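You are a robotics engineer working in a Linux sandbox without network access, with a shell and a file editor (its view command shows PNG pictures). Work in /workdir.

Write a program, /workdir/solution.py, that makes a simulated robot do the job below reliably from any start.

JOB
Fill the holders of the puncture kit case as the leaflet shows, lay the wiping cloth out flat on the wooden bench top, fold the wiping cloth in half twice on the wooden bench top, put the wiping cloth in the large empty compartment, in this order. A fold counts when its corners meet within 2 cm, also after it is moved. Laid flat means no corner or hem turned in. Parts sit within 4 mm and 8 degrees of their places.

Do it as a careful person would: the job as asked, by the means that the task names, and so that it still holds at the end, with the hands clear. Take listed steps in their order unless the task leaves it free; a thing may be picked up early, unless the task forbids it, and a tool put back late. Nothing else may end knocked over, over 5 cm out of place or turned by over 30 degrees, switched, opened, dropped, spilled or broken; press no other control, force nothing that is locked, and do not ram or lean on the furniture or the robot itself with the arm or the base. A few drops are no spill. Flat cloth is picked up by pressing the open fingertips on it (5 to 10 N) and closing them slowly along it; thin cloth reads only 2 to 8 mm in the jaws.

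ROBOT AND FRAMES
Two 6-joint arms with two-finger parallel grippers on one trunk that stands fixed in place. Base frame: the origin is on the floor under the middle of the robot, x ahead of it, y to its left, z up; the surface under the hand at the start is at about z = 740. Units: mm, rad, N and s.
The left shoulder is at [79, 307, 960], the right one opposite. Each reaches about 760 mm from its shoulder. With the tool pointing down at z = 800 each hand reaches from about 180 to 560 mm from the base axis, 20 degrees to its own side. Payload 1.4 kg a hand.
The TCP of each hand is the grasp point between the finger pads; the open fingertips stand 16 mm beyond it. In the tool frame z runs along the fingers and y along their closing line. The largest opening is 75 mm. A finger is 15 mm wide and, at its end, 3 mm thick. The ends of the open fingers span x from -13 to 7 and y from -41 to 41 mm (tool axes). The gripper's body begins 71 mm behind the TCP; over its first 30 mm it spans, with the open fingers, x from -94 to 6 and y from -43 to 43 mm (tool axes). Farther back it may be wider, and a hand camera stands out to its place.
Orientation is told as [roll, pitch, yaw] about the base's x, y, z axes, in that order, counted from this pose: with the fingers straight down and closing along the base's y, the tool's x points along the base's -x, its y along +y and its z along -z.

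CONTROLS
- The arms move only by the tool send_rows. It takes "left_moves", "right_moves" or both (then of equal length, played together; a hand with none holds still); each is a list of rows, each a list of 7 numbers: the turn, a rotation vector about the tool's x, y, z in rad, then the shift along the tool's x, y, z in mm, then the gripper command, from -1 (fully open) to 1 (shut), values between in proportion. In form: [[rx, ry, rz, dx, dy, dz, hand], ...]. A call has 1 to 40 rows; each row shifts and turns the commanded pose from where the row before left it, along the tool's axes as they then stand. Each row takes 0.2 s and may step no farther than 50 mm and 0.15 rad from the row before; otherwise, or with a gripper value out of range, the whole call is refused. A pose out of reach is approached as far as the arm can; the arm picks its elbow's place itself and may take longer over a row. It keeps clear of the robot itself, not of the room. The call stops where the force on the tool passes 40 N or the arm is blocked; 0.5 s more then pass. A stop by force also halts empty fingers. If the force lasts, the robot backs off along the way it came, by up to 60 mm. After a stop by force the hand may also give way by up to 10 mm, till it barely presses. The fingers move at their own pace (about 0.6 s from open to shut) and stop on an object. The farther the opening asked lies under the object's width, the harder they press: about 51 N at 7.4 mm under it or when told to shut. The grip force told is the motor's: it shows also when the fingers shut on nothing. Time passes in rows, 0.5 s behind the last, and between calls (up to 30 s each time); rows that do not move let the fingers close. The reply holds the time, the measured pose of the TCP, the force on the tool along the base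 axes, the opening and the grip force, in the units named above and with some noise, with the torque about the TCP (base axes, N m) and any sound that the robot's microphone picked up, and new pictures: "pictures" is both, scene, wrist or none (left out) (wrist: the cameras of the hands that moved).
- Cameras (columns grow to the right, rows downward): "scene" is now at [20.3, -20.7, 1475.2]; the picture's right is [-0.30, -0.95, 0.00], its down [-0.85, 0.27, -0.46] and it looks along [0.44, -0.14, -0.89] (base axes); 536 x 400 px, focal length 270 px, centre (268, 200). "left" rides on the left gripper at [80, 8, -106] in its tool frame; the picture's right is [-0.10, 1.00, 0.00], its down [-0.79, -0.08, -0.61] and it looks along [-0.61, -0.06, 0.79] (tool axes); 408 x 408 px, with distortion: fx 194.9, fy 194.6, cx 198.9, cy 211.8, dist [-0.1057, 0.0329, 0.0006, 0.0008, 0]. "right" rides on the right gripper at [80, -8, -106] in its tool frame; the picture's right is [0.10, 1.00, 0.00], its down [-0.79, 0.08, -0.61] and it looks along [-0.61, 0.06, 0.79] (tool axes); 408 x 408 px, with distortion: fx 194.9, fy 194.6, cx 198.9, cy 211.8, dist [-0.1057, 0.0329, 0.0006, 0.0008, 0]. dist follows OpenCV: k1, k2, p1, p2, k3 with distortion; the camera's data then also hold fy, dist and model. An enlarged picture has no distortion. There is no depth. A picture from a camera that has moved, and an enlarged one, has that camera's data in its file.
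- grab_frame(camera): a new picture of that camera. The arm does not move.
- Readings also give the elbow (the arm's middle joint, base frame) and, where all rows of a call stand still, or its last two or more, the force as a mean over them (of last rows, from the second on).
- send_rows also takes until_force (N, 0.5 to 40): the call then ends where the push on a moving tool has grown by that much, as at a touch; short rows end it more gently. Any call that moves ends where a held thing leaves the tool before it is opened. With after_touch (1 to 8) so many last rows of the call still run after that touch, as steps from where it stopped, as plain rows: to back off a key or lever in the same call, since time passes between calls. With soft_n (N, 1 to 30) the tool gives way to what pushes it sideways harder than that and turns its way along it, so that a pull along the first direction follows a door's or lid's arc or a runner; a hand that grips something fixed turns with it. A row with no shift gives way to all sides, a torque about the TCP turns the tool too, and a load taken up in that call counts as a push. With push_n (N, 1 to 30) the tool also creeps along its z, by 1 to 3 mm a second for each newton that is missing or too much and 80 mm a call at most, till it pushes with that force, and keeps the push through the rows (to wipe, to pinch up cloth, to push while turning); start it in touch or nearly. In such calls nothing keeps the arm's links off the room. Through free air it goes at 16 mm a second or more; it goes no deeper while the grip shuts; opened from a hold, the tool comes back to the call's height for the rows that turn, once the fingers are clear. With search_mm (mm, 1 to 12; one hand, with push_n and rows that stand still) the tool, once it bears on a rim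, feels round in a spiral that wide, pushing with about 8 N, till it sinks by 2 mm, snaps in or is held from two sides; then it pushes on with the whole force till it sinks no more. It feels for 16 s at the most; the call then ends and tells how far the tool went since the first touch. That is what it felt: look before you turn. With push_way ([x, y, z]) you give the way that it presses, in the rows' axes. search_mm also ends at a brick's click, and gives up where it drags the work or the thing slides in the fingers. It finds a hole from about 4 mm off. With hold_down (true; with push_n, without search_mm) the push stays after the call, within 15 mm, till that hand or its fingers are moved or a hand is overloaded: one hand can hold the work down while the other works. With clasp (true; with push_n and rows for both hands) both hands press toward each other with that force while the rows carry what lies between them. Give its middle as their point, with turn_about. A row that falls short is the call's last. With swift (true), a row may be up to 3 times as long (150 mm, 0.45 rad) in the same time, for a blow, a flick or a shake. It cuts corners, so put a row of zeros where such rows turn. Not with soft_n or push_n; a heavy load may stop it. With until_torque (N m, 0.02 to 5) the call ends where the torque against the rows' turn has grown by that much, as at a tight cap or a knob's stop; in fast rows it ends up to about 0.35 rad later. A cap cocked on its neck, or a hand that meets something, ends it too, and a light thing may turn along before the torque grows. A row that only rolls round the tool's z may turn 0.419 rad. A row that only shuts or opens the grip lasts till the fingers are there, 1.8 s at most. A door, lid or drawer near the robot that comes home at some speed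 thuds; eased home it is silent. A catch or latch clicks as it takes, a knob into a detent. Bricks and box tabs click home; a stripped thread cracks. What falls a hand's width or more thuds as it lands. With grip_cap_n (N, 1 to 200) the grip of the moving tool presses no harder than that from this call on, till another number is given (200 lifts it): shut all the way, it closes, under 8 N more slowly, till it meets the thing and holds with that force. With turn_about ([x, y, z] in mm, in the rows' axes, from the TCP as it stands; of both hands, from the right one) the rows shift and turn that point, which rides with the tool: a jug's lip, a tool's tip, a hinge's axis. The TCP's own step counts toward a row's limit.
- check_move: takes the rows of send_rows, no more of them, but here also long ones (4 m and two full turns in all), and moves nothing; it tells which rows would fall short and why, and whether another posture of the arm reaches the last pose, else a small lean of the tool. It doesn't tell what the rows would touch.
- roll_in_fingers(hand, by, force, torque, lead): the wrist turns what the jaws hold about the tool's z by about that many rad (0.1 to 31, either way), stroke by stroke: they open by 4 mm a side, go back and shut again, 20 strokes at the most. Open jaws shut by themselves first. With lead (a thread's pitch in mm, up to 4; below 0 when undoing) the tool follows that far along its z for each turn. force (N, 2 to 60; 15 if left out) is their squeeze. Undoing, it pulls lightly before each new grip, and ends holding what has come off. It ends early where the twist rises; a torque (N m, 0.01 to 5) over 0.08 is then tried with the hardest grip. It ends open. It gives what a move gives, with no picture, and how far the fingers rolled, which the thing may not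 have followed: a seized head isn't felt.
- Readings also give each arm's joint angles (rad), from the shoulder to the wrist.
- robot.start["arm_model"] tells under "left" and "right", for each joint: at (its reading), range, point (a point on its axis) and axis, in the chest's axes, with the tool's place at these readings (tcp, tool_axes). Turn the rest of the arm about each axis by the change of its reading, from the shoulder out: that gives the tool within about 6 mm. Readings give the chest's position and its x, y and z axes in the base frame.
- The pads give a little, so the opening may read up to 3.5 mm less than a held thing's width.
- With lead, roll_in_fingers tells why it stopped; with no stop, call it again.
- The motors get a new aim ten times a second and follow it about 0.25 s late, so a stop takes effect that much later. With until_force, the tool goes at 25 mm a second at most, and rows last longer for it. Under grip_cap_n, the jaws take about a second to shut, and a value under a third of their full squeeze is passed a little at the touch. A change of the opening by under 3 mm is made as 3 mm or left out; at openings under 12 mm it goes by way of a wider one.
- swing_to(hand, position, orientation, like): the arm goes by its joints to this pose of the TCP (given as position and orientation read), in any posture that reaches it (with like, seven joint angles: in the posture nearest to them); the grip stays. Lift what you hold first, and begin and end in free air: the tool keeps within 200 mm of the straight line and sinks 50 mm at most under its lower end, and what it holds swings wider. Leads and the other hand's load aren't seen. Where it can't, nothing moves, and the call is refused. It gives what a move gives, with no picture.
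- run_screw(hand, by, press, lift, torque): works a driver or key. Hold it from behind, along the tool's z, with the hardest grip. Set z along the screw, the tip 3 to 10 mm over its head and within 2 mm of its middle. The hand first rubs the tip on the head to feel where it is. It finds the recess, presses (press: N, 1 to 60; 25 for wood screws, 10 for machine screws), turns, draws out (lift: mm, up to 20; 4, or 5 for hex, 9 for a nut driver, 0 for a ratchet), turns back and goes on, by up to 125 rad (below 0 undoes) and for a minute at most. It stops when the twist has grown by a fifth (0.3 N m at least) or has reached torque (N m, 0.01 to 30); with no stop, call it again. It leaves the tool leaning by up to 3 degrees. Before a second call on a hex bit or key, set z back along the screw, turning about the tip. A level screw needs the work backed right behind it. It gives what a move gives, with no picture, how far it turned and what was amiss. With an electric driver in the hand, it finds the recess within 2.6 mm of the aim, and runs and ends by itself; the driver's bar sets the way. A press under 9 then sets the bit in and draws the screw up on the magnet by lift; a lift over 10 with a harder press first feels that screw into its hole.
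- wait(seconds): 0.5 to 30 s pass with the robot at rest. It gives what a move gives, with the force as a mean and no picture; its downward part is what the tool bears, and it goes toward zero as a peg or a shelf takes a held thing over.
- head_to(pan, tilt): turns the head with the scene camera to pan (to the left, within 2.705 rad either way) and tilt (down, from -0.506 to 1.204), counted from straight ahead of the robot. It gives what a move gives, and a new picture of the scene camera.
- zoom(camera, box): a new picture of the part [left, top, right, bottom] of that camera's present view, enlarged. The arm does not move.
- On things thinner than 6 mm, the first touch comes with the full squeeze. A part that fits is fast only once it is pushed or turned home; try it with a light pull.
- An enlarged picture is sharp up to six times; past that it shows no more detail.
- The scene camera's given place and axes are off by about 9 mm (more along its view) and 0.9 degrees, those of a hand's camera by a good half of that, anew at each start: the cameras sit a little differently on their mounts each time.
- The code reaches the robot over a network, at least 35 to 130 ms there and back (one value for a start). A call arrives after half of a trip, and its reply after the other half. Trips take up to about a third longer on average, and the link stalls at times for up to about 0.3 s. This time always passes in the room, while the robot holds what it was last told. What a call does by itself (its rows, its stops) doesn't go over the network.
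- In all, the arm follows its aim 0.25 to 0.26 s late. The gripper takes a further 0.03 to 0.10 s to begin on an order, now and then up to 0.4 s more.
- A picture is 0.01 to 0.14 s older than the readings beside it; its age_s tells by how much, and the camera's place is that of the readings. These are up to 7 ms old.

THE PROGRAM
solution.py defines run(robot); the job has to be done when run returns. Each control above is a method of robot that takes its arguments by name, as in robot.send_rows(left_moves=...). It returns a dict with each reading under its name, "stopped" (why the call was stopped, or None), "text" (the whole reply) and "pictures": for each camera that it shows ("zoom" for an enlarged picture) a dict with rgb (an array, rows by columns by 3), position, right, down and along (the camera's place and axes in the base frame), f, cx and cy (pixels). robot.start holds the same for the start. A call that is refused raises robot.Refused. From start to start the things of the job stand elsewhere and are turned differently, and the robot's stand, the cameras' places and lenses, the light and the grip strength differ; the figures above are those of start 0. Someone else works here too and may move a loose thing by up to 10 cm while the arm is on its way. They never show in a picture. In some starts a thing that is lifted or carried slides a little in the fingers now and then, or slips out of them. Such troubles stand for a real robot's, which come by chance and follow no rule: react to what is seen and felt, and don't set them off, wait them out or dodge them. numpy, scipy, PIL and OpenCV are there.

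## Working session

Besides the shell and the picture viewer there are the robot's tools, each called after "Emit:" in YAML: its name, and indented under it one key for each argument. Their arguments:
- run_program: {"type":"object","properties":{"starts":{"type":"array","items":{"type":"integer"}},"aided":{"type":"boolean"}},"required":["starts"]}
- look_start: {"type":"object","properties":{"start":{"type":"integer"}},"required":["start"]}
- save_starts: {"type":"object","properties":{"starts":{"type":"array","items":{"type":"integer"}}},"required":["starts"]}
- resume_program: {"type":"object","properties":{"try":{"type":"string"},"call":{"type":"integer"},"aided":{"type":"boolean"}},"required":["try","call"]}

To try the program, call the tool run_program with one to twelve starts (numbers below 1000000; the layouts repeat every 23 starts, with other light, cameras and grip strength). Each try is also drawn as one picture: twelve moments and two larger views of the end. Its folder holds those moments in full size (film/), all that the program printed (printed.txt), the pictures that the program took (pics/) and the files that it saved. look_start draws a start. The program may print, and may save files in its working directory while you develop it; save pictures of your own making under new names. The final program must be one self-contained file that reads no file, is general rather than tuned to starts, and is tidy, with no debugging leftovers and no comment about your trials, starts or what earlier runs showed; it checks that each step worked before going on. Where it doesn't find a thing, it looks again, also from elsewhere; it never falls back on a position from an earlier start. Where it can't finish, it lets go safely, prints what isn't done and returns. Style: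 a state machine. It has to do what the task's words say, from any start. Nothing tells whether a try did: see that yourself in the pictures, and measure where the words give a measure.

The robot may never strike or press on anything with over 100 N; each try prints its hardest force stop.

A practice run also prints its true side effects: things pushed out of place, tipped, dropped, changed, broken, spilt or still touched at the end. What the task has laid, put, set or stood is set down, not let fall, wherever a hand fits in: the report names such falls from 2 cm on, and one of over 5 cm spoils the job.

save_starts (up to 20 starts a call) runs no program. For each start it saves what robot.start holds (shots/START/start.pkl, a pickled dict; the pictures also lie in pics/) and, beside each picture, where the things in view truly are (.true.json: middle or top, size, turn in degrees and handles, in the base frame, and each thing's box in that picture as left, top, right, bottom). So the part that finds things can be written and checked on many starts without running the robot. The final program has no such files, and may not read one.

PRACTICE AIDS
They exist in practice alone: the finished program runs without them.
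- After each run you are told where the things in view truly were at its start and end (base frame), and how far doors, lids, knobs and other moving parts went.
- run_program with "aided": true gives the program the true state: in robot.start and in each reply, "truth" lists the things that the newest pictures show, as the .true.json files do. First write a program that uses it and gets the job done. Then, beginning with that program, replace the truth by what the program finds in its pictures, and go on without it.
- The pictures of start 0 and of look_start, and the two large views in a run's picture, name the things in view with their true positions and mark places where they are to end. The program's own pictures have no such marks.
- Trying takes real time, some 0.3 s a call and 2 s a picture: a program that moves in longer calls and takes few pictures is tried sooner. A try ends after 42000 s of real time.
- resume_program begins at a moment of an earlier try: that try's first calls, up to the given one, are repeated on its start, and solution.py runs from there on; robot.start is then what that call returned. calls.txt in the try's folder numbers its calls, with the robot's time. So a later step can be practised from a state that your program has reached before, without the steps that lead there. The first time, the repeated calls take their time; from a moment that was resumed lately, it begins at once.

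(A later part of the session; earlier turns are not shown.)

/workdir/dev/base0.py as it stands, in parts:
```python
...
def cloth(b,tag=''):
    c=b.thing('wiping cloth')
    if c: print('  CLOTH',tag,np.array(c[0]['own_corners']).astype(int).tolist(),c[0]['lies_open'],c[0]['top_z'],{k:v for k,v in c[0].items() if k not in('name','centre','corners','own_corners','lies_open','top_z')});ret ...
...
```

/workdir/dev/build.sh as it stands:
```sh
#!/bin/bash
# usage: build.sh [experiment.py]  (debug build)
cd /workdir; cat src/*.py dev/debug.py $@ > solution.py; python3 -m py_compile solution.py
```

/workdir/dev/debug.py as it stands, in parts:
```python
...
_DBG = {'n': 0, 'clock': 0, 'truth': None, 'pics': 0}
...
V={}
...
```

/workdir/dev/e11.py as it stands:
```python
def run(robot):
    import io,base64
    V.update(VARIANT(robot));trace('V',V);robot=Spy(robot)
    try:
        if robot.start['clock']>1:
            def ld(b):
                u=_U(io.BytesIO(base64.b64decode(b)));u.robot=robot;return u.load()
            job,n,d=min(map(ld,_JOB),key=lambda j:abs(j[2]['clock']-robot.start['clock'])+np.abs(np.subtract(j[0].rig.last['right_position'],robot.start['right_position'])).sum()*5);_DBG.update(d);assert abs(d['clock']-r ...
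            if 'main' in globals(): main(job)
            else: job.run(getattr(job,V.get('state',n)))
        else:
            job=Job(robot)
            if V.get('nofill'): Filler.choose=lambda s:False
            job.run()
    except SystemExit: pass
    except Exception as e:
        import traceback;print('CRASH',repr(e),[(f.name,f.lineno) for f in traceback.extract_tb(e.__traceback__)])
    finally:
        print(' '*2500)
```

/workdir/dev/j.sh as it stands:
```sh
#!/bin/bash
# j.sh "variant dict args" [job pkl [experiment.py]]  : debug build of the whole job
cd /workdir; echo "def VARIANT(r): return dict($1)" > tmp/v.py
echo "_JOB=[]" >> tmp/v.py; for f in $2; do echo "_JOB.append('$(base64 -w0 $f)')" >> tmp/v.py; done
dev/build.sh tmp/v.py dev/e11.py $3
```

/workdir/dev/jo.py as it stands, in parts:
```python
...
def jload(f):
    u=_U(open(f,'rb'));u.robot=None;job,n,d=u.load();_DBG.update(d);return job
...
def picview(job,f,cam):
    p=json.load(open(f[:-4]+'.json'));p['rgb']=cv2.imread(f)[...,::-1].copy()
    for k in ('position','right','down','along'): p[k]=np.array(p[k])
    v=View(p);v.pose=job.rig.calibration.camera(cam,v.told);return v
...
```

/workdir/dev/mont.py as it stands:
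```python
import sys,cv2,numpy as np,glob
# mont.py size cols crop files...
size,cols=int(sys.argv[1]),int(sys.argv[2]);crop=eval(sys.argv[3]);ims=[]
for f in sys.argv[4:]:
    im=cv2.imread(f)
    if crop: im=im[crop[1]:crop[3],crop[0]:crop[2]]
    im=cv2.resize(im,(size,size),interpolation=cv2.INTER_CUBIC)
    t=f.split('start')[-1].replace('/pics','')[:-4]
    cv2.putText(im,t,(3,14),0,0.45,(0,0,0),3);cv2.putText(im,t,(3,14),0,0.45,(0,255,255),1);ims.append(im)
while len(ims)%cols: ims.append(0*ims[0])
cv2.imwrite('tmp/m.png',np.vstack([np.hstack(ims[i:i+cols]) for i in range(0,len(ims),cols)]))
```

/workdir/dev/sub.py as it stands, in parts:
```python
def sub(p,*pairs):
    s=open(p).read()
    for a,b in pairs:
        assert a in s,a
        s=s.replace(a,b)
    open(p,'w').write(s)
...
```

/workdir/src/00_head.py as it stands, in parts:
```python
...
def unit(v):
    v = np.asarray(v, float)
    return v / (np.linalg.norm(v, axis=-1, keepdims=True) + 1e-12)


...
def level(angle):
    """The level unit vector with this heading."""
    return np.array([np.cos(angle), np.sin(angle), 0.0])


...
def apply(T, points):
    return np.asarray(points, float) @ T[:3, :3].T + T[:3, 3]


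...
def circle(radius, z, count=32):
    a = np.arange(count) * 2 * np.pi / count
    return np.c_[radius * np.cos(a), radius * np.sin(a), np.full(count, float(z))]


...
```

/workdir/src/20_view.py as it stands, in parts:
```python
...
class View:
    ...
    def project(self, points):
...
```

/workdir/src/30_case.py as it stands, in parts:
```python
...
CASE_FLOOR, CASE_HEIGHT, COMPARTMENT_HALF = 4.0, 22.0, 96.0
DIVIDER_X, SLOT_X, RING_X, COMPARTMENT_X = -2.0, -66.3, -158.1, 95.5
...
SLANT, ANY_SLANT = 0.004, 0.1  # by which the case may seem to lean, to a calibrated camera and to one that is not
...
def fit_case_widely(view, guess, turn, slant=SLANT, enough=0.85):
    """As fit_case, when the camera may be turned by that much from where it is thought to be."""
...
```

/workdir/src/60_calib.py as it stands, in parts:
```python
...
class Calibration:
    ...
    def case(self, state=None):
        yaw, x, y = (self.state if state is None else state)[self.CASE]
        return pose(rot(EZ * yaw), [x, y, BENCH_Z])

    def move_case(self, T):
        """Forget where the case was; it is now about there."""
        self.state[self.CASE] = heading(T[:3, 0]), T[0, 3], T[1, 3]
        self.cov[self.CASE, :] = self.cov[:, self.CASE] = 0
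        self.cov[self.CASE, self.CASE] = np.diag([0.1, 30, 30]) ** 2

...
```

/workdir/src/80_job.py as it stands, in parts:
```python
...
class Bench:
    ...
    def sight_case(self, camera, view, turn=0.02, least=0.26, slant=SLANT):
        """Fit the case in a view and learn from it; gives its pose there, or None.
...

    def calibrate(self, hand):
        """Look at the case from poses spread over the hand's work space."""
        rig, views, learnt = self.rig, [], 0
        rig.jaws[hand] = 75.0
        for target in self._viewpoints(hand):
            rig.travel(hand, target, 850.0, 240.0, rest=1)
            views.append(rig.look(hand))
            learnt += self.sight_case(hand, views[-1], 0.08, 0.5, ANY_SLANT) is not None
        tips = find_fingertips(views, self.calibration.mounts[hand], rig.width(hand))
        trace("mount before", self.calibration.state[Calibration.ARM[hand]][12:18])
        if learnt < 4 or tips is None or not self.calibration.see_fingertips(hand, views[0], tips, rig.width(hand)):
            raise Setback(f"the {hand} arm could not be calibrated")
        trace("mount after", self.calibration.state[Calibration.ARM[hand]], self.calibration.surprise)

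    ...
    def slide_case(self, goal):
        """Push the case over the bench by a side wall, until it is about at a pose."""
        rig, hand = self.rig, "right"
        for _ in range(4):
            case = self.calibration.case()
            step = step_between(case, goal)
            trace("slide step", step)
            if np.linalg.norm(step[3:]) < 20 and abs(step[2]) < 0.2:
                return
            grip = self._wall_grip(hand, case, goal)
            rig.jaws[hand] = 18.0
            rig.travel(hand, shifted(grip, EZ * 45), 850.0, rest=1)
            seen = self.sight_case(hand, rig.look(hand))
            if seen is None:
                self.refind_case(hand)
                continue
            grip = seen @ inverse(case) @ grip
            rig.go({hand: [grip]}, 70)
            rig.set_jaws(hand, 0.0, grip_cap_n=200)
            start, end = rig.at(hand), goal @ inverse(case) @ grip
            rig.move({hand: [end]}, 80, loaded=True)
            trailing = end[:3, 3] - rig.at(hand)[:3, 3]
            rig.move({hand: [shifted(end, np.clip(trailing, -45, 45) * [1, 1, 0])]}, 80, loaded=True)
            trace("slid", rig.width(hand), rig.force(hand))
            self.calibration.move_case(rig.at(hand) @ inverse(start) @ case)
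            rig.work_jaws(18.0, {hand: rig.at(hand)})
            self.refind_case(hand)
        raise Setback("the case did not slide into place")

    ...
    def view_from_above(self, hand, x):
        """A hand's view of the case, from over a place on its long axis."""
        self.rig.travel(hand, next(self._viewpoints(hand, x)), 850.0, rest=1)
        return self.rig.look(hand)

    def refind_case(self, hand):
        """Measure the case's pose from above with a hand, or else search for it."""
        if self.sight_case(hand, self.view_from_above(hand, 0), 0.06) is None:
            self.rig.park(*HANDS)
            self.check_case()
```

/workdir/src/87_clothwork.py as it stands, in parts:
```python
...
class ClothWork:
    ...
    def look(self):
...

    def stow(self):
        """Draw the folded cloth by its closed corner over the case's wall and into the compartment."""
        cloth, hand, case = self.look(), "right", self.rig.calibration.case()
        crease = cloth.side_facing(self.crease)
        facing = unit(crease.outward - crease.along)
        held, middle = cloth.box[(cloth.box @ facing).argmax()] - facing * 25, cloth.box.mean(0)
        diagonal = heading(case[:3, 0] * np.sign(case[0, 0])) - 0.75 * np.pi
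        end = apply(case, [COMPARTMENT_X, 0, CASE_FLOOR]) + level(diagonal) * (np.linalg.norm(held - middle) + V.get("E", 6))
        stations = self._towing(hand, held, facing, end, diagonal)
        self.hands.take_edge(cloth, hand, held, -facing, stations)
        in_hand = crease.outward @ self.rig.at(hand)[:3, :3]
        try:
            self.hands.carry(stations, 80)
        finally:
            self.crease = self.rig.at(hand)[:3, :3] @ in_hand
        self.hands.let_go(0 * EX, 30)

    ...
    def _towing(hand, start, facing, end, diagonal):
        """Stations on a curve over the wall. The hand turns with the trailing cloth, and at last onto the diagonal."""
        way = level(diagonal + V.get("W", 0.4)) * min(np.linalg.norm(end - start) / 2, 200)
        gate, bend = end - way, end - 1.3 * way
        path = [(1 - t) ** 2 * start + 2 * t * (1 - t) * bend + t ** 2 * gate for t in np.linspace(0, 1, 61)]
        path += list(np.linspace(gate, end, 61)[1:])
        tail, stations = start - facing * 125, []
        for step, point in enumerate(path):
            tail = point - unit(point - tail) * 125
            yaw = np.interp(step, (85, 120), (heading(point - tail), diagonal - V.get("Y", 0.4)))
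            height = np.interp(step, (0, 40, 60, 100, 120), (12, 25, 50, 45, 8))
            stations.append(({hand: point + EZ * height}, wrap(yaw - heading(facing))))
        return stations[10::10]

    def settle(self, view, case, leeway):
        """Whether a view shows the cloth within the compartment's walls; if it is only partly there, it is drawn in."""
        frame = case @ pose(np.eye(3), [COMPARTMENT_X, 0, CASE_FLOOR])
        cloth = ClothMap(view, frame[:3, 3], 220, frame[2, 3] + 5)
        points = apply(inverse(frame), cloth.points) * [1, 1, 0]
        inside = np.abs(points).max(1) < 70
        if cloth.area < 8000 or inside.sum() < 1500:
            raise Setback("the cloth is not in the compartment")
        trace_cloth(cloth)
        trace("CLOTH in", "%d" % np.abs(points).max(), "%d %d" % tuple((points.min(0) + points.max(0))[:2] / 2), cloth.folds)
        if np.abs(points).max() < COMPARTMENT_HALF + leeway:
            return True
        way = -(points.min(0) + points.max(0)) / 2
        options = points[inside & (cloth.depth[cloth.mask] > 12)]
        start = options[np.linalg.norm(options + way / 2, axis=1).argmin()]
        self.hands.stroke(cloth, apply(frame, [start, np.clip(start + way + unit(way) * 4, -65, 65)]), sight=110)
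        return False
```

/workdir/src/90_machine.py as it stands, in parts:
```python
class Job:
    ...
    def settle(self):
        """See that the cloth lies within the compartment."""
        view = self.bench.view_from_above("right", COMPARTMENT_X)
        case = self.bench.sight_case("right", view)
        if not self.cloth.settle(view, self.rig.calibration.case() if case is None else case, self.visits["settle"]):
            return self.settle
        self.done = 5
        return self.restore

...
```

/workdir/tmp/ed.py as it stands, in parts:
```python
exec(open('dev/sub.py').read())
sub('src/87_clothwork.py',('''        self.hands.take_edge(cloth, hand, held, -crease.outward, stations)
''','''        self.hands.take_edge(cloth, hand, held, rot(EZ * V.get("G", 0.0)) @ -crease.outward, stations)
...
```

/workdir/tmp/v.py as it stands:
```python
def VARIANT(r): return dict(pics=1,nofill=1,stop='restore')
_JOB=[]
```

View /workdir/tmp/m.png

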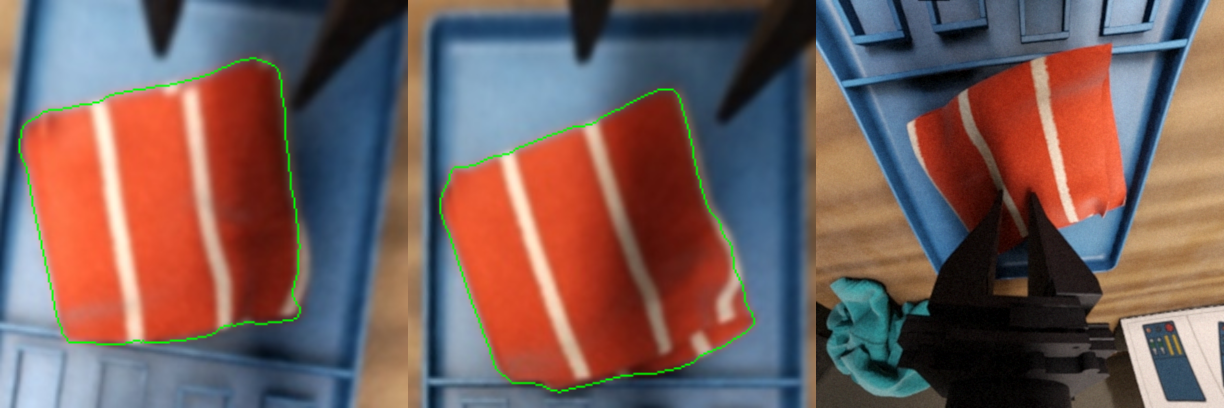

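```bash
cd /workdir && grep -n "def zoom_on" -A22 src/70_rig.py; grep -n "def move_case" -A12 src/60_calib.py; grep -n "def see_case" -A16 src/60_calib.py; for d in runs/112_start*; do grep "sight" $d/printed.txt | tail -1 | cut -c1-100; done; grep -n "slide step\|slid" runs/112_start126/printed.txt; ls runs/112_start126/film | head -20 | tr '\n' ' '
```

```text
89:    def zoom_on(self, points, margin, camera="scene"):
90-        """An enlarged picture of some points and so many mm around them."""
91-        view = copy(self.whole[camera])
92-        told = view.told if camera == "scene" else self.reading(camera) @ self.calibration.mounts[camera]
93-        view.pose = self.calibration.camera(camera, told)
94-        ring = circle(margin, 0, 8) @ view.pose[:3, :3].T
95-        pixels = view.project(np.reshape(points, (-1, 1, 3)) + ring).reshape(-1, 2)
96-        low = np.clip(pixels.min(0), 0, view.size - 30)
97-        return self.zoom(camera, np.r_[low, np.clip(pixels.max(0), low + 30, view.size)])
98-
99-    # Moves
100-
101-    def _rows(self, hand, start, end, count):
102-        turn = rotvec(start[:3, :3].T @ end[:3, :3]) / count
103-        shift = start[:3, :3].T @ (end[:3, 3] - start[:3, 3]) / count
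104-        return [[*turn, *(rot(-turn * k) @ shift), 1 - self.jaws[hand] / 37.5] for k in range(count)]
105-
106-    def send(self, rows, loaded=False, **options):
107-        """Play rows for one or both hands; gives why they were stopped, or None.
108-
109-        The commanded poses are kept track of, and set right by the readings unless a load
110-        holds the hands off them.
111-        """
82:    def move_case(self, T):
83-        """Forget where the case was; it is now about there."""
84-        self.state[self.CASE] = heading(T[:3, 0]), T[0, 3], T[1, 3]
85-        self.cov[self.CASE, :] = self.cov[:, self.CASE] = 0
86-        self.cov[self.CASE, self.CASE] = np.diag([0.1, 30, 30]) ** 2
87-
88-    def unsettle_case(self):
89-        """The case has been touched and may have moved a little."""
90-        self.cov[self.CASE, self.CASE] += np.diag([0.01, 1.5, 1.5]) ** 2
91-
92-    def see_case(self, name, view, T, info):
93-        """Take in a fit of the case; False if it contradicts what is known."""
94-        seen = inverse(view.pose) @ T
92:    def see_case(self, name, view, T, info):
93-        """Take in a fit of the case; False if it contradicts what is known."""
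94-        seen = inverse(view.pose) @ T
95-        eye = inverse(seen)[:3, 3]
96-        swing = np.r_[np.eye(3), np.cross(eye, np.eye(3)).T]
97-        turn, shift = (0.0005, 0.3) if name == "scene" else (0.004, 0.8)
98-        noise = (2.0 * np.linalg.inv(info + spread_info(0.1, 30)) + turn ** 2 * swing @ swing.T
99-                 + np.diag([0.001] * 3 + [shift] * 3) ** 2)
100-        own = self.SCENE if name == "scene" else self.ARM[name]
101-        return self._update(
102-            lambda x: step_between(seen, inverse(self.camera(name, view.told, x)) @ self.case(x)),
103-            noise, np.r_[own, self.CASE])
104-
105-    def see_fingertips(self, hand, view, pixels, opening):
106-        tips = (FINGERTIP + EY * opening / 2) * [[1, -1, 1], [1, 1, 1]]
107-        view = copy(view)
108-
[177 241s] sight right 1.0 2.72 [-0.16  0.21  0.07  0.35 -1.3   1.42]
[195 269s] sight right 1.0 0.79 [-0.03  0.13  0.07  0.15 -0.58  0.74]
[175 241s] sight right 0.98 1.84 [-0.26  0.15  0.17  0.54 -0.49 -0.05]
[276 337s] sight right 0.89 61.58 [-0.02 -0.11  0.14 15.11  5.74  1.32]
[230 296s] sight right 0.99 2.47 [-0.01  0.06  0.01 -0.09 -1.03  1.73]
[252 344s] sight right 0.97 2.38 [ 0.35 -0.36  0.06  0.09 -0.09  1.55]
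[181 255s] sight right 1.0 0.65 [-0.11  0.06  0.07  0.6  -0.02  0.21]
[220 278s] sight right 0.95 1.14 [ 0.12 -0.35 -0.08  1.29  0.1  -0.02]
[239 298s] sight right 0.88 0.4 [-0.08  0.11  0.02  0.17 -0.25 -0.59]
[193 256s] sight right 1.0 1.13 [-0.05  0.05 -0.02  0.4  -0.59  0.98]
78:[45 48s] slide step [   0.      0.      0.     31.92 -424.52    0.  ]
85:[51 71s] slid 2.9 [0.4 5.2 4.7]
89:[54 74s] slide step [  0.     0.    -0.02   0.74 -10.91   0.  ]
00_0s.png 01_27s.png 02_76s.png 03_98s.png 04_126s.png 05_161s.png 06_198s.png 07_226s.png 08_246s.png 09_282s.png 10_341s.png 11_341s.png 
```

```bash
cd /workdir && cat > tmp/t.py <<'E'
import cv2,glob,numpy as np,json
for f in sorted(glob.glob('runs/112_start126/pics/*_scene.png')):
    im=cv2.imread(f).astype(float);m=(im[...,0]>im[...,2]*1.3)&(im[...,0]>im[...,1]*1.12)&(im[...,0]>70)
    m=cv2.morphologyEx(m.astype(np.uint8),cv2.MORPH_OPEN,np.ones((3,3)))
    n,l,st,c=cv2.connectedComponentsWithStats(m);k=1+st[1:,4].argmax()
    print(f[-13:-10],st[k][:4],np.round(json.load(open(f[:-3]+'json'))['along'],2))
E
python3 tmp/t.py; sed -n 200,212p runs/112_start126/calls.txt | cut -c1-150
```

```text
000 [238 187  71  65] [ 0.45  0.01 -0.89]
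001 [238 187  71  65] [ 0.45  0.01 -0.89]
006 [234 140  77 111] [ 0.45 -0.   -0.89]
007 [234 140  77 111] [ 0.45 -0.   -0.89]
047 [234 140  77 111] [ 0.45 -0.   -0.89]
048 [234 140  77 111] [ 0.45 -0.   -0.89]
065 [370 150  75 116] [ 0.45 -0.   -0.89]
066 [370 150  75 116] [ 0.45 -0.   -0.89]
082 [370 150  75 116] [ 0.45 -0.   -0.89]
083 [370 150  75 116] [ 0.45 -0.   -0.89]
098 [370 150  75 116] [ 0.45 -0.   -0.89]
099 [370 150  75 116] [ 0.45 -0.   -0.89]
121 [370 150  75 116] [ 0.45 -0.   -0.89]
122 [370 150  75 116] [ 0.45 -0.   -0.89]
143 [370 150  75 116] [ 0.45 -0.   -0.89]
144 [370 150  75 116] [ 0.45 -0.   -0.89]
158 [370 150  75 116] [ 0.45 -0.   -0.89]
159 [370 150  75 116] [ 0.45 -0.   -0.89]
161 [370 150  75 116] [ 0.45 -0.   -0.89]
162 [370 150  75 116] [ 0.45 -0.   -0.89]
194 [370 150  32  50] [ 0.45 -0.   -0.89]
195 [370 150  32  50] [ 0.45 -0.   -0.89]
197 [370 150  32  50] [ 0.45 -0.   -0.89]
198 [370 150  32  50] [ 0.45 -0.   -0.89]
213 [370 150  75 116] [ 0.45 -0.   -0.89]
214 [370 150  75 116] [ 0.45 -0.   -0.89]
216 [370 150  75 116] [ 0.45 -0.   -0.89]
217 [370 150  75 116] [ 0.45 -0.   -0.89]
307 [222 142 102  98] [ 0.4  -0.37 -0.84]
308 [222 143 102  96] [ 0.4  -0.37 -0.84]
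310 [222 142 102  98] [ 0.4  -0.37 -0.84]
200 253.4 s send_rows
201 255.1 s send_rows
202 255.2 s zoom
203 257.3 s send_rows
204 258.3 s send_rows
205 267.0 s send_rows
206 268.6 s send_rows
207 269.3 s send_rows
208 276.1 s send_rows
209 276.1 s zoom
210 277.7 s send_rows
211 280.2 s send_rows
212 280.3 s grab_frame
```

```bash
cd /workdir && grep -n "def over_bench" -A8 src/*.py; grep -n "pinch right" runs/112_start*/printed.txt | awk -F: '{a[$1]=$3} END{for(k in a) print k,a[k]}' | sort; cat > tmp/t.py <<'E'
import glob,json,numpy as np
for d in sorted(glob.glob('runs/112_start*')):
    fs=sorted(glob.glob(d+'/pics/*_zoom.json'))
    n=int(sorted(glob.glob(d+'/*_jsettle.pkl'))[0].split('/')[-1][:4])
    k=sum(1 for l in open(d+'/calls.txt') if l.split()[0].isdigit() and int(l.split()[0])<=n and 'zoom' in l)
    j=json.load(open(fs[k-1]));print(fs[k-1][9:],np.round(j['position']),np.round(j['along'],2))
E
python3 tmp/t.py; python3 dev/mont.py 400 4 None runs/112_start126/020[29]_hand.jpg runs/112_start126/film/09*.png runs/112_start126/pics/221_right.png
```

```text
src/10_arm.py:67:def over_bench(T):
src/10_arm.py-68-    """How far the gripper's body and its camera stay over the bench."""
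src/10_arm.py-69-    heights = (hand_balls(T, 0.0)[..., 2] - HAND_BALLS[:, 3])[:, HAND_BALLS[:, 2] < -40]
src/10_arm.py-70-    return heights.min() - BENCH_Z
src/10_arm.py-71-
src/10_arm.py-72-
src/10_arm.py-73-def deck_margin(T, opening=75.0):
src/10_arm.py-74-    """About how many mm a hand may come nearer to the deck and the arms' bases on it."""
src/10_arm.py-75-    x, _, z = hand_balls(T, opening).T
runs/112_start115/printed.txt [170 227s] pinch right -0.83 0.0 4.7
runs/112_start120/printed.txt [188 254s] pinch right -0.77 0.0 3.2
runs/112_start124/printed.txt [168 225s] pinch right -0.83 0.0 4.1
runs/112_start126/printed.txt [204 258s] pinch right -0.88 0.0 2.9
runs/112_start129/printed.txt [223 280s] pinch right -0.78 0.0 3.9
runs/112_start133/printed.txt [245 324s] pinch right -0.78 0.0 3.1
runs/112_start134/printed.txt [173 237s] pinch right -0.8 0.0 5.4
runs/112_start139/printed.txt [200 251s] pinch right -0.84 0.0 4.6
runs/112_start140/printed.txt [195 249s] pinch right -0.78 0.0 5.5
runs/112_start145/printed.txt [185 236s] pinch right -0.77 0.0 3.8
start115/pics/197_zoom.json [ 360. -634.  851.] [ 0.66 -0.59 -0.48]
start120/pics/217_zoom.json [ 394. -513.  876.] [ 0.4  -0.48 -0.78]
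start124/pics/194_zoom.json [ 359. -638.  837.] [ 0.66 -0.59 -0.47]
start126/pics/234_zoom.json [ 399. -428.  868.] [ 0.29 -0.62 -0.73]
start129/pics/254_zoom.json [ 402. -479.  880.] [ 0.37 -0.44 -0.82]
start133/pics/277_zoom.json [ 224. -663.  868.] [ 0.42 -0.54 -0.73]
start134/pics/202_zoom.json [ 398. -547.  868.] [ 0.24 -0.6  -0.76]
start139/pics/229_zoom.json [ 249. -629.  886.] [ 0.49 -0.22 -0.84]
start140/pics/224_zoom.json [ 385. -467.  883.] [ 0.34 -0.5  -0.8 ]
start145/pics/214_zoom.json [ 402. -470.  877.] [ 0.24 -0.56 -0.79]
```

View /workdir/tmp/m.png

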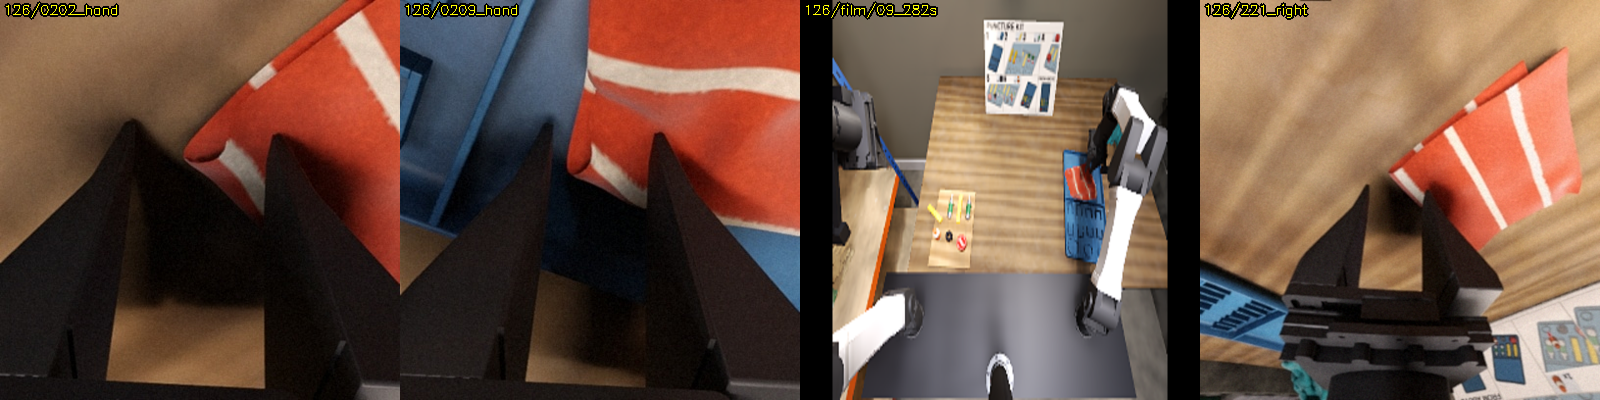

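```bash
cd /workdir && cat > tmp/t.py <<'E'
import glob,pickle
for d in sorted(glob.glob('runs/112_start*')):
    print(d[-3:],pickle.load(open(sorted(glob.glob(d+'/*_v.pkl'))[-1],'rb'))[-1].round(1),[l.split('step')[1].strip() for l in open(d+'/printed.txt') if 'slide step' in l][-1])
E
python3 tmp/t.py; sed -n 262,276p runs/112_start126/printed.txt | cut -c1-160
```

```text
115 [[ 1.   0.   0.   4. ]
 [-0.   1.   0.   1.5]
 [ 0.   0.   1.   0. ]
 [ 0.   0.   0.   1. ]] [ 0.    0.   -0.01 -5.18 -1.39  0.  ]
120 [[ 1.   0.   0.  -1.1]
 [-0.   1.   0.   3.7]
 [ 0.   0.   1.   0. ]
 [ 0.   0.   0.   1. ]] [ 0.    0.   -0.01 -3.47 -5.96  0.  ]
124 [[ 1.  -0.   0.  11.5]
 [ 0.   1.   0.   0.2]
 [ 0.   0.   1.   0. ]
 [ 0.   0.   0.   1. ]] [ 0.    0.   -0.04 -1.07 14.23  0.  ]
126 [[  1.    0.    0.  -11.9]
 [ -0.    1.    0.    2.4]
 [  0.    0.    1.    0. ]
 [  0.    0.    0.    1. ]] [  0.     0.    -0.02   0.74 -10.91   0.  ]
129 [[ 1.  -0.   0.   0.7]
 [ 0.   1.   0.  -1.3]
 [ 0.   0.   1.   0. ]
 [ 0.   0.   0.   1. ]] [ 0.    0.   -0.02 -3.88 -4.17  0.  ]
133 [[  1.   -0.    0.  -11.5]
 [  0.    1.    0.  -10.8]
 [  0.    0.    1.    0. ]
 [  0.    0.    0.    1. ]] [  0.     0.    -0.05   7.74 -13.44   0.  ]
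134 [[ 1.  -0.   0.  -2.2]
 [ 0.   1.   0.  -2.9]
 [ 0.   0.   1.   0. ]
 [ 0.   0.   0.   1. ]] [ 0.    0.   -0.01 -2.12 -4.14  0.  ]
139 [[ 1.  -0.   0.  -1.6]
 [ 0.   1.   0.  -1.7]
 [ 0.   0.   1.   0. ]
 [ 0.   0.   0.   1. ]] [  0.     0.    -0.05  10.33 -12.02   0.  ]
140 [[ 1.   0.   0.   9.8]
 [-0.   1.   0.   0.4]
 [ 0.   0.   1.   0. ]
 [ 0.   0.   0.   1. ]] [ 0.    0.   -0.01  4.27  2.13  0.  ]
145 [[ 1.  -0.   0.   9.4]
 [ 0.   1.   0.  -2.3]
 [ 0.   0.   1.   0. ]
 [ 0.   0.   0.   1. ]] [ 0.    0.   -0.01 -0.67 -2.34  0.  ]
  ~[199 252s] ease [0.56 1.52 1.3 ] 1.63
  ~[200 253s] lag right [-0.07  0.15  0.23  0.58 -0.37 -0.37] [1.4 0.2 0.7] [] None
  ~[200 253s] ease [ 0.86 -1.18  1.2 ] 1.46
  ~[201 255s] lag right [-2.58  0.46  0.28  1.52 12.17 -7.14] [ 0.  -0.1  3.1] [] None
  ~[203 257s] lag right [-0.38  0.78 -0.09  2.28  1.14 -7.66] [-1.6 -0.9  4. ] ['grip_cap_n'] None
  ~[204 258s] lag right [ 0.88  0.25  0.03  1.67 -5.36  3.98] [-1.2 -2.8 -1.3] [] None
[204 258s] pinch right -0.88 0.0 2.9
  ~[205 267s] lag right [-0.11  0.68 -0.47  2.76  1.41  4.02] [ 5.7 -3.1 -0.9] [] None
  ~[206 269s] lag right [-0.66  0.64 -0.22  3.95  4.29 -0.35] [ 4.1 -0.6  0.3] [] None
  ~[207 269s] lag right [-0.39  0.62  0.16  1.38  0.26  0.13] [-1.1  1.1  0.5] [] None
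  ~[208 276s] lag right [-0.09 -0.02  0.23  0.82 -0.75  1.45] [ 1.3 -0.8  0.2] [] None
  ~[210 278s] lag right [ 0.15  0.23  0.24  2.27 -1.31  4.58] [-0.7 -0.1 -1.2] [] None
[210 278s] STATE settle
  ~[211 280s] lag right [-0.15 -0.28  0.7   0.26 -1.81 -1.48] [-2.   0.7  0.1] [] None
[212 280s] sight right 0.89 68.46 [-0.03 -0.13  0.52 15.41  7.08  1.19]
```

```bash
cd /workdir && grep -n "'off'" dev/debug.py dev/e11.py | cut -c1-220; cat > tmp/t.py <<'E'
import glob,pickle
for f in sorted(glob.glob('runs/112_start126/*_v.pkl'))[::2]:
    print(f[-10:],pickle.load(open(f,'rb'))[-1][:2,3].round(1),end=' ')
E
python3 tmp/t.py; sed -n 1,80p src/60_calib.py
```

```text
dev/debug.py:36:    return apply(_DBG.get('off',np.eye(4)),c[0]['own_corners']) if c else None
dev/debug.py:45:    v=m.view;dump('v',(v.rgb.astype(np.uint8),v.pose,v.focal,v.centre,c,_DBG.get('off')))
dev/debug.py:90:        t=thing('puncture kit case')[0];_DBG['off']=job.rig.calibration.case()@inverse(pose(rot(EZ*np.radians(t['yaw']+90)),[*t['centre'][:2],740]))
0058_v.pkl [-11.9   2.4] 0086_v.pkl [-11.9   2.4] 0126_v.pkl [-11.9   2.4] 0143_v.pkl [-11.9   2.4] 0176_v.pkl [-11.9   2.4] 0194_v.pkl [-11.9   2.4] 0227_v.pkl [-11.9   2.4] 0252_v.pkl [-11.9   2.4] 0276_v.pkl [-11.9   2.4] 
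# ----------------------------------------------------------------------------- calibration

def find_fingertips(views, mount, opening):
    """Both fingertips' pixels, from views in which only the background differs, or None."""
    view = copy(views[0])
    view.pose = mount
    blends = np.percentile([v.rgb.max(-1) for v in views], (62, 75, 87, 94, 100), axis=0).astype(np.float32)
    rows, columns = np.mgrid[20:-26:-0.25, -22:22:0.25]
    tips = []
    for tip in (FINGERTIP + EY * opening / 2) * [[1, -1, 1], [1, 1, 1]]:
        upward = unit(np.cross(EY, tip - mount[:3, 3]))
        pixels = view.project(tip + rows[..., None] * upward + columns[..., None] * EY)
        ends = [pixels[end] for end in (dark_peak(sample(blend, pixels)) for blend in blends) if end]
        if not ends:
            return None
        tips.append(np.median(ends, 0))
    return np.array(tips)


def dark_peak(patch):
    """The row and column of the end of a dark spike that rises from a patch's lower edge, or None."""
    dark, bright = np.percentile(patch[-8:], 5), np.median(patch[:80])
    labels, count = ndimage.label(patch < 0.4 * dark + 0.6 * bright)
    if count == 0 or bright < dark + 30:
        return None
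    spike = labels == np.bincount(labels[-8:].ravel(), minlength=2)[1:].argmax() + 1
    top = spike.any(1).argmax()
    band = np.nonzero(spike[top + 4:top + 8])[1]
    return (top, int(round(band.mean()))) if top > 0 and 4 <= len(band) / 4 <= 24 else None


class Calibration:
    """A Kalman filter over the errors of the arms and cameras, with the case as its landmark.

    Each arm has joint offsets (6), shifts of its base and wrist (3 + 3), the error of its
    camera's mount (6) and the sag of three joints.
    """
    SCENE, CASE = slice(0, 6), slice(6, 9)
    ARM = {"left": slice(9, 30), "right": slice(30, 51)}
    SAG = np.array([0.0017, 0.0012, 0.006])

    def __init__(self, mounts):
        arm = [0.012, 0.02, 0.02, 0.05, 0.04, 0.04, 18, 12, 10, 3, 3, 3,
               0.01, 0.01, 0.01, 5, 5, 5, 0.001, 0.002, 0.004]
        self.mounts = mounts
        self.state = np.zeros(51)
        self.cov = np.diag(np.r_[[0.011] * 3, 6, 6, 12, 1, 500, 500, arm, arm] ** 2)

    def tool(self, hand, reading, state=None):
        """Where a hand truly is when it reads this pose."""
        errors = (self.state if state is None else state)[self.ARM[hand]]
        q = joints(hand, reading)
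        wrist = 1.9 * np.cos(q[1:4].sum())
        elbow = wrist + 5.3 * np.cos(q[1] + q[2] - 0.24)
        load = np.array([elbow + 8.6 * np.sin(q[1]), elbow, wrist])
        links = LINKS.copy()
        links[[0, 4]] += errors[6:12].reshape(2, 3)
        bent = q + errors[:6] + np.r_[0, (self.SAG + errors[18:]) * (load - [7, 5, 0]), 0, 0]
        return link_frames(hand, bent, links)[-1] @ inverse(link_frames(hand, q)[-1]) @ reading

    def reading_for(self, hand, target):
        reading = target
        for _ in range(3):
            reading = reading @ inverse(self.tool(hand, reading)) @ target
        return reading

    def mount(self, hand, state=None):
        return stepped(self.mounts[hand], (self.state if state is None else state)[self.ARM[hand]][12:18])

    def camera(self, name, told, state=None):
        """Where a camera truly is when it is told to be there."""
        state = self.state if state is None else state
        if name == "scene":
            return stepped(told, state[self.SCENE])
        return self.tool(name, told @ inverse(self.mounts[name]), state) @ self.mount(name, state)

    def case(self, state=None):
        yaw, x, y = (self.state if state is None else state)[self.CASE]
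        return pose(rot(EZ * yaw), [x, y, BENCH_Z])
```

```bash
cd /workdir && cat > solution.py <<'E'
def run(robot):
    s=robot.start
    print({k:v for k,v in s.items() if k.startswith('right')})
    raise SystemExit
E
grep -n "def joints" -B3 -A22 src/10_arm.py; grep -n "LIMITS\|RANGE" src/10_arm.py | head -3
```

```text
35-    return frames[1:] + [frames[-1] @ FLANGE]
36-
37-
38:def joints(hand, T):
39-    """Joint angles for a tool pose; beyond reach, those of the stretched arm."""
40-    wrist = apply(T, WRIST) - ARM_BASE[hand]
41-    swing = heading(wrist)
42-    axes = rot(-EZ * swing) @ T[:3, :3]
43-    yaw, pitch = np.arcsin(np.clip(axes[1, 2], -1, 1)), np.arctan2(-axes[2, 2], axes[0, 2])
44-    if pitch < -np.pi / 2:
45-        pitch += 2 * np.pi
46-    out = np.hypot(wrist[0], wrist[1]) - 74 * np.cos(pitch) - 20
47-    up = wrist[2] + 74 * np.sin(pitch)
48-    upper, fore = 264.0, np.hypot(245, 60)
49-    bend = np.arccos(np.clip((out ** 2 + up ** 2 - upper ** 2 - fore ** 2) / (2 * upper * fore), -1, 1))
50-    shoulder = np.arctan2(out, up) - np.arctan2(fore * np.sin(bend), upper + fore * np.cos(bend))
51-    elbow = bend + np.arctan2(60, 245) - np.pi / 2
52-    rest = (rot(EY * pitch) @ rot(EZ * yaw)).T @ axes
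53-    return np.array([swing, shoulder, elbow, pitch - shoulder - elbow, yaw,
54-                     np.arctan2(rest[2, 1], rest[1, 1])])
55-
56-
57-def joint_margin(hand, T):
58-    q = joints(hand, T)
59-    return min((q - JOINT_RANGE[:, 0]).min(), (JOINT_RANGE[:, 1] - q).min())
60-
11:JOINT_RANGE = np.array([[-2.5, 2.5], [-1.53, 2.05], [-1.12, 1.48],
59:    return min((q - JOINT_RANGE[:, 0]).min(), (JOINT_RANGE[:, 1] - q).min())
```

Emit:
resume_program:
  try: "112_start126"
  call: 211

```text
start 126: the program ran to its end; ended at 280 s after 0 calls; force stops 0; side effects: none; picture: runs/113_start126/film.png
truly, at the start (base frame, mm): puncture kit case middle [453.0, -28.0, 751.0], turned -99.0 degrees; tyre lever middle [367.0, 325.0, 754.0], turned -34.0 degrees; tyre lever middle [385.0, 202.0, 755.0], turned -93.0 degrees; gas cartridge middle [387.0, 245.0, 760.0], turned -93.0 degrees; gas cartridge middle [383.0, 155.0, 760.0], turned -93.0 degrees; patch tin middle [268.0, 177.0, 760.0], turned 42.0 degrees; spoke key middle [289.0, 240.0, 757.0], turned 93.0 degrees; glue bottle middle [291.0, 293.0, 775.0], turned -9.0 degrees; wiping cloth middle [601.0, 311.0, 757.0], its own corners [[632.0, 347.0, 745.0], [666.0, 295.0, 741.0], [518.0, 282.0, 741.0], [532.0, 416.0, 741.0]], 28% lying open; wooden bench top top [590.0, -200.0, 740.0], turned -90.0 degrees; large empty compartment top [547.0, -44.0, 744.0], turned -99.0 degrees; puncture parts board middle [326.0, 226.0, 746.0], turned -93.0 degrees
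truly, at the end (base frame, mm): puncture kit case middle [411.0, -434.0, 751.0], turned -98.0 degrees; tyre lever middle [367.0, 325.0, 754.0], turned -34.0 degrees; tyre lever middle [385.0, 202.0, 755.0], turned -93.0 degrees; gas cartridge middle [387.0, 245.0, 760.0], turned -93.0 degrees; gas cartridge middle [383.0, 155.0, 760.0], turned -93.0 degrees; patch tin middle [268.0, 177.0, 760.0], turned 42.0 degrees; spoke key middle [289.0, 240.0, 757.0], turned 93.0 degrees; glue bottle middle [291.0, 293.0, 775.0], turned -9.0 degrees; wiping cloth middle [484.0, -435.0, 750.0], its own corners [[538.0, -362.0, 747.0], [529.0, -361.0, 757.0], [535.0, -372.0, 762.0], [539.0, -364.0, 745.0]], 25% lying open; wooden bench top top [590.0, -200.0, 740.0], turned -90.0 degrees; large empty compartment top [506.0, -448.0, 744.0], turned -98.0 degrees; teal club shirt middle [698.0, -702.0, 775.0], its own corners (two of the hem, then the upper outer ends) [[758.0, -677.0, 741.0], [708.0, -724.0, 741.0], [593.0, -691.0, 741.0], [674.0, -662.0, 741.0]], the middle of its top edge [683.0, -680.0, 817.0], 17% lying open; puncture parts board middle [326.0, 226.0, 746.0], turned -93.0 degrees
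{'right_position': [475.6, -453.4, 935.7], 'right_orientation': [-0.021, -0.124, -0.33], 'right_wrist_force': [-1.5, 0.7, -1.4], 'right_torque': [0.01, -0.05, 0.02], 'right_grip_width': 29.5, 'right_grip_force': 0.2, 'right_joint angles': [-0.346, 0.785, 0.0, 0.895, 1.337, 1.59, -0.016], 'right_elbow': [254.0, -369.8, 1146.9], "right joints allow a turn about the tool's z of": [2.094, -2.094]}
```

```bash
cd /workdir && cat dev/off.py | head -20; sed -n 84,98p dev/debug.py | cut -c1-200; grep -n "class View" -A16 src/20_view.py
```

```text
exec(open('/workdir/dev/lib.py').read())
class R(Rig):
    def __init__(s,st):
        s.calibration=Calibration.__new__(Calibration);s.calibration.__dict__.update(st['cal']);s.jaws=dict(st['jaws'])
def work(f):
    st=pickle.load(open(glob.glob(f)[0],'rb'));w=ClothWork.__new__(ClothWork);w.rig=R(st);w.hands=ClothHands(w.rig);w.y=st['yc'];w.folding_place=np.array([375,min(w.y+43,-40),740.]);return w
def vload(f):
    rgb,P,fo,ce,c,off=pickle.load(open(glob.glob(f)[0],'rb'))
    v=View(dict(rgb=rgb,position=P[:3,3],right=P[:3,0],down=P[:3,1],along=P[:3,2],f=np.ravel(fo)[0],cx=ce[0],cy=ce[1]));v.centre=ce;v.focal=fo
    k=apply(off,c[0]['own_corners']) if c else None
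    return v,k,ClothMap(v,spot_cloth(v).mean(0))
def trace_state(job,state):
    n=state.__name__;V['fold']=n in('fold_once','fold_twice','stow','restore','settle','inspect')
    if n not in('pick','place'):
        trace('STATE',n)
        _P(open('%04d_j%s.pkl'%(_DBG['n'],n),'wb')).dump((job,n,{k:v for k,v in _DBG.items()}))
    if n=='make_room' and thing('puncture kit case'):
        t=thing('puncture kit case')[0];_DBG['off']=job.rig.calibration.case()@inverse(pose(rot(EZ*np.radians(t['yaw']+90)),[*t['centre'][:2],740]))
    if n==V.get('stop'):
        if n=='restore': job.rig.park(*HANDS);trace_end(job)
        else: job.cloth.look()
        raise SystemExit
def trace_end(job):
    rig=job.rig;C=rig.calibration.case();c=apply(C,[95,0,0]);rig.turn_head(heading(c),1.0);m=ClothMap(rig.zoom_on(c,150),c,z=752);trace_cloth(m)
    if thing('puncture kit case'):
        rig.look('scene');trace('END',[true_part(k,i) for k in KINDS for i in range(len(k.seats))])
4:class View:
5-    """A picture with its camera's lens and pose."""
6-
7-    def __init__(self, picture):
8-        self.rgb = np.asarray(picture["rgb"], np.float32)
9-        self.focal = np.array([picture["f"], picture.get("fy", picture["f"])])
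10-        self.centre = np.array([picture["cx"], picture["cy"]]) - 0.5
11-        self.dist = np.asarray(picture.get("dist", np.zeros(5)), float)
12-        u, _, vt = np.linalg.svd(np.c_[picture["right"], picture["down"], picture["along"]])
13-        self.told = pose(u @ vt, picture["position"])
14-        self.pose = self.told
15-        self.size = np.array(self.rgb.shape[1::-1])
16-        self.clear = np.ones(self.rgb.shape[:2], np.float32)
17-        self.smooth = cv2.GaussianBlur(self.rgb, (0, 0), 0.8)
18-
19-    def project(self, points):
20-        local = (points - self.pose[:3, 3]) @ self.pose[:3, :3]
```

```bash
cd /workdir && cat dev/jo.py | head -20
```

```text
exec(open('dev/off.py').read())
def jload(f):
    u=_U(open(f,'rb'));u.robot=None;job,n,d=u.load();_DBG.update(d);return job
import json
def picview(job,f,cam):
    p=json.load(open(f[:-4]+'.json'));p['rgb']=cv2.imread(f)[...,::-1].copy()
    for k in ('position','right','down','along'): p[k]=np.array(p[k])
    v=View(p);v.pose=job.rig.calibration.camera(cam,v.told);return v
def after(d,pat,n): return sorted((int(f.split('/')[-1].split('_')[0]),f) for f in glob.glob(d+'/'+pat) if int(f.split('/')[-1].split('_')[0])>=n)
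def callpics(d):
    c=[int(l.split()[0]) for l in open(d+'/calls.txt') if l.split()[-1] in('grab_frame','zoom','head_to')]
    p=[f for _,f in after(d,'pics/*.png',1)]
    return list(zip(c,p)),len(c)-len(p)
```

```bash
cd /workdir && dev/j.sh "pics=1,nofill=1,stop='restore'" && cat > tmp/t.py <<'E'
exec(open('dev/jo.py').read())
d='runs/112_start126/'
job=jload(d+'0210_jsettle.pkl');C=job.rig.calibration.case();print(C[:3,3],_DBG['off'][:2].round(3))
print(job.rig.calibration.state[:9].round(3),job.rig.calibration.state[30:].round(3))
ims=[]
r=[f for f in sorted(glob.glob(d+'pics/*_right.png')) if f<d+'pics/065'][-1]
for f,cam in ((r,'right'),(d+'pics/217_scene.png','scene'),(d+'pics/237_right.png','right')):
    v=picview(job,f,cam);im=cv2.imread(f);k=1.2 if cam=='right' else 3.2
    im=cv2.resize(im,None,fx=k,fy=k)
    for z in (0,22):
      for p in v.project(apply(C,np.array([[x,y,z] for x in np.linspace(-195,195,21) for y in (-99,99)]+[[x,y,z] for y in np.linspace(-99,99,11) for x in (-195,195)]))): cv2.circle(im,tuple(((p+.5)*k).astype(int)),1,(0,255,z*10),-1)
    ims.append(im[:480,:480] if cam=='right' else im[430:910,1100:1580])
cv2.imwrite('tmp/m.png',np.hstack(ims))
E
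python3 tmp/t.py
```

```text
[ 400.89 -444.61  740.  ] [[  1.     0.01   0.   -11.91]
 [ -0.01   1.     0.     2.43]]
[   0.01    0.01   -0.     -3.62   -0.23   -5.11   -0.15  400.89 -444.61] [  0.01   0.01  -0.01   0.12   0.02   0.04  15.31 -11.96  -3.07   2.15  -1.63  -2.5    0.    -0.    -0.    -2.87  -1.02   5.53  -0.     0.    -0.  ]
```

View /workdir/tmp/m.png

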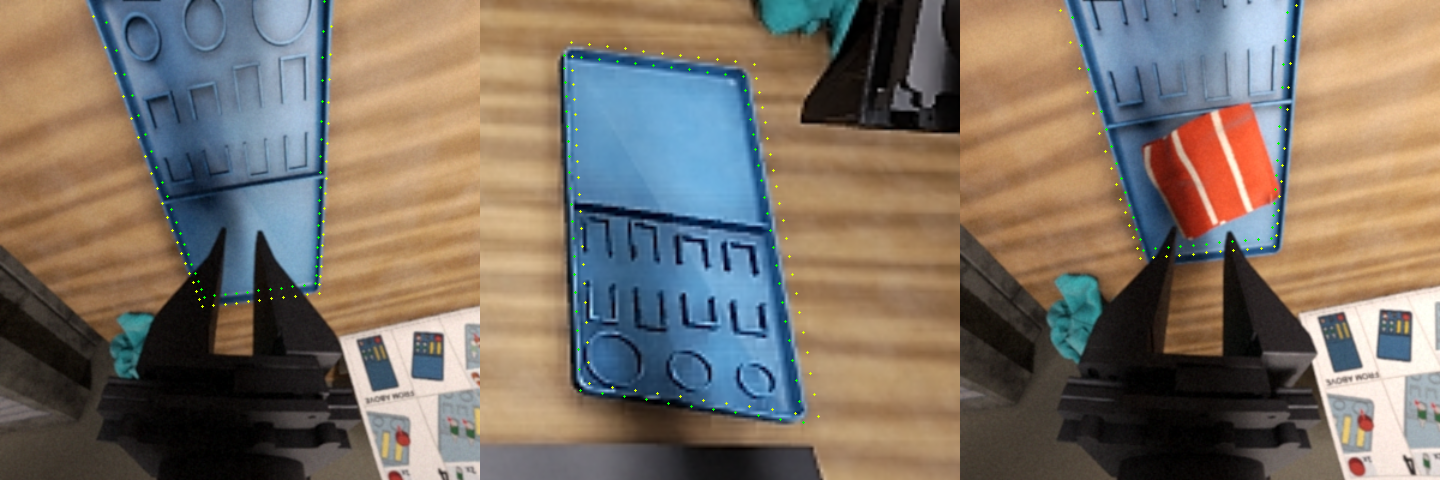

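```bash
cd /workdir && cat > tmp/t.py <<'E'
exec(open('dev/jo.py').read())
d='runs/112_start126/'
job=jload(d+'0210_jsettle.pkl');C=job.rig.calibration.case()
for f,cam in ((d+'pics/065_scene.png','scene'),(d+'pics/217_scene.png','scene'),(d+'pics/307_scene.png','scene'),(d+'pics/237_right.png','right'),(d+'pics/241_right.png','right'),(d+'pics/296_right.png','right')):
    v=picview(job,f,cam);T,info,share=fit_case_widely(v,C,0.02,SLANT);print(f[-13:],T[:3,3].round(1),round(share,2))
import json
for f in sorted(glob.glob(d+'pics/*true.json'))[:3]: print(f)
E
python3 tmp/t.py
```

```text
065_scene.png [ 396.4 -435.3  740.8] 0.93
217_scene.png [ 396.4 -435.3  740.8] 0.92
307_scene.png [ 398.7 -427.5  740.1] 0.86
237_right.png [ 417.2 -439.9  741.2] 0.89
241_right.png [ 402.9 -442.9  739.9] 0.18
296_right.png [ 404.2 -435.5  741.9] 0.22
```

```bash
cd /workdir && python3 - <<'E'
exec(open('dev/sub.py').read())
sub('src/80_job.py',
('''            seen = self.sight_case(hand, rig.look(hand))
            if seen is None:
                self.refind_case(hand)''','''            seen = self.resight_case(hand, rig.look(hand))
            if seen is None:
                self.refind_case(hand)'''),
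('''    def calibrate(self, hand):''','''    def resight_case(self, hand, view, turn=0.02):
        """The same, for a case that may have been moved since it was last seen."""
        self.calibration.move_case(self.calibration.case())
        return self.sight_case(hand, view, turn)

    def calibrate(self, hand):'''),
('if self.sight_case(hand, self.view_from_above(hand, 0), 0.06) is None:','if self.resight_case(hand, self.view_from_above(hand, 0), 0.06) is None:'))
sub('src/90_machine.py',
('''    def stow(self):
        self.cloth.stow()''','''    def stow(self):
        self.bench.refind_case("right")
        self.cloth.stow()'''),
('case = self.bench.sight_case("right", view)','case = self.bench.resight_case("right", view)'))
sub('src/87_clothwork.py',
('V.get("W", 0.4)','V.get("W", 0.15)'),('V.get("Y", 0.4)','V.get("Y", 0.3)'),
('''        end = apply(case, [COMPARTMENT_X, 0, CASE_FLOOR]) + level(diagonal) * (np.linalg.norm(held - middle) + V.get("E", 6))
''','''        beyond = level(diagonal + V.get("L", 0.1)) * (np.linalg.norm(held - middle) + V.get("E", 4))
        end = apply(case, [COMPARTMENT_X, 0, CASE_FLOOR]) + beyond
'''),
('COMPARTMENT_HALF + leeway','COMPARTMENT_HALF + 8 + leeway'),('unit(way) * 4, -65','unit(way) * 15, -65'))
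E
grep -n "refind_case\|view_from_above" src/*.py; dev/j.sh "pics=1,nofill=1,stop='restore'" "runs/112_start126/0191_jstow.pkl runs/112_start140/0183_jstow.pkl runs/112_start124/0156_jstow.pkl"; ls runs/112_start1{24,39}/*jstow.pkl
```

```text
src/80_job.py:96:                self.refind_case(hand)
src/80_job.py:108:            self.refind_case(hand)
src/80_job.py:122:    def view_from_above(self, hand, x):
src/80_job.py:127:    def refind_case(self, hand):
src/80_job.py:129:        if self.resight_case(hand, self.view_from_above(hand, 0), 0.06) is None:
src/90_machine.py:133:        self.bench.refind_case("right")
src/90_machine.py:139:        view = self.bench.view_from_above("right", COMPARTMENT_X)
runs/112_start124/0156_jstow.pkl
runs/112_start139/0188_jstow.pkl
```

```bash
cd /workdir && dev/j.sh "pics=1,nofill=1,stop='restore'" "runs/112_start126/0191_jstow.pkl runs/112_start140/0183_jstow.pkl runs/112_start124/0156_jstow.pkl runs/112_start139/0188_jstow.pkl"; python3 -m py_compile solution.py
```

```text
(no output)
```

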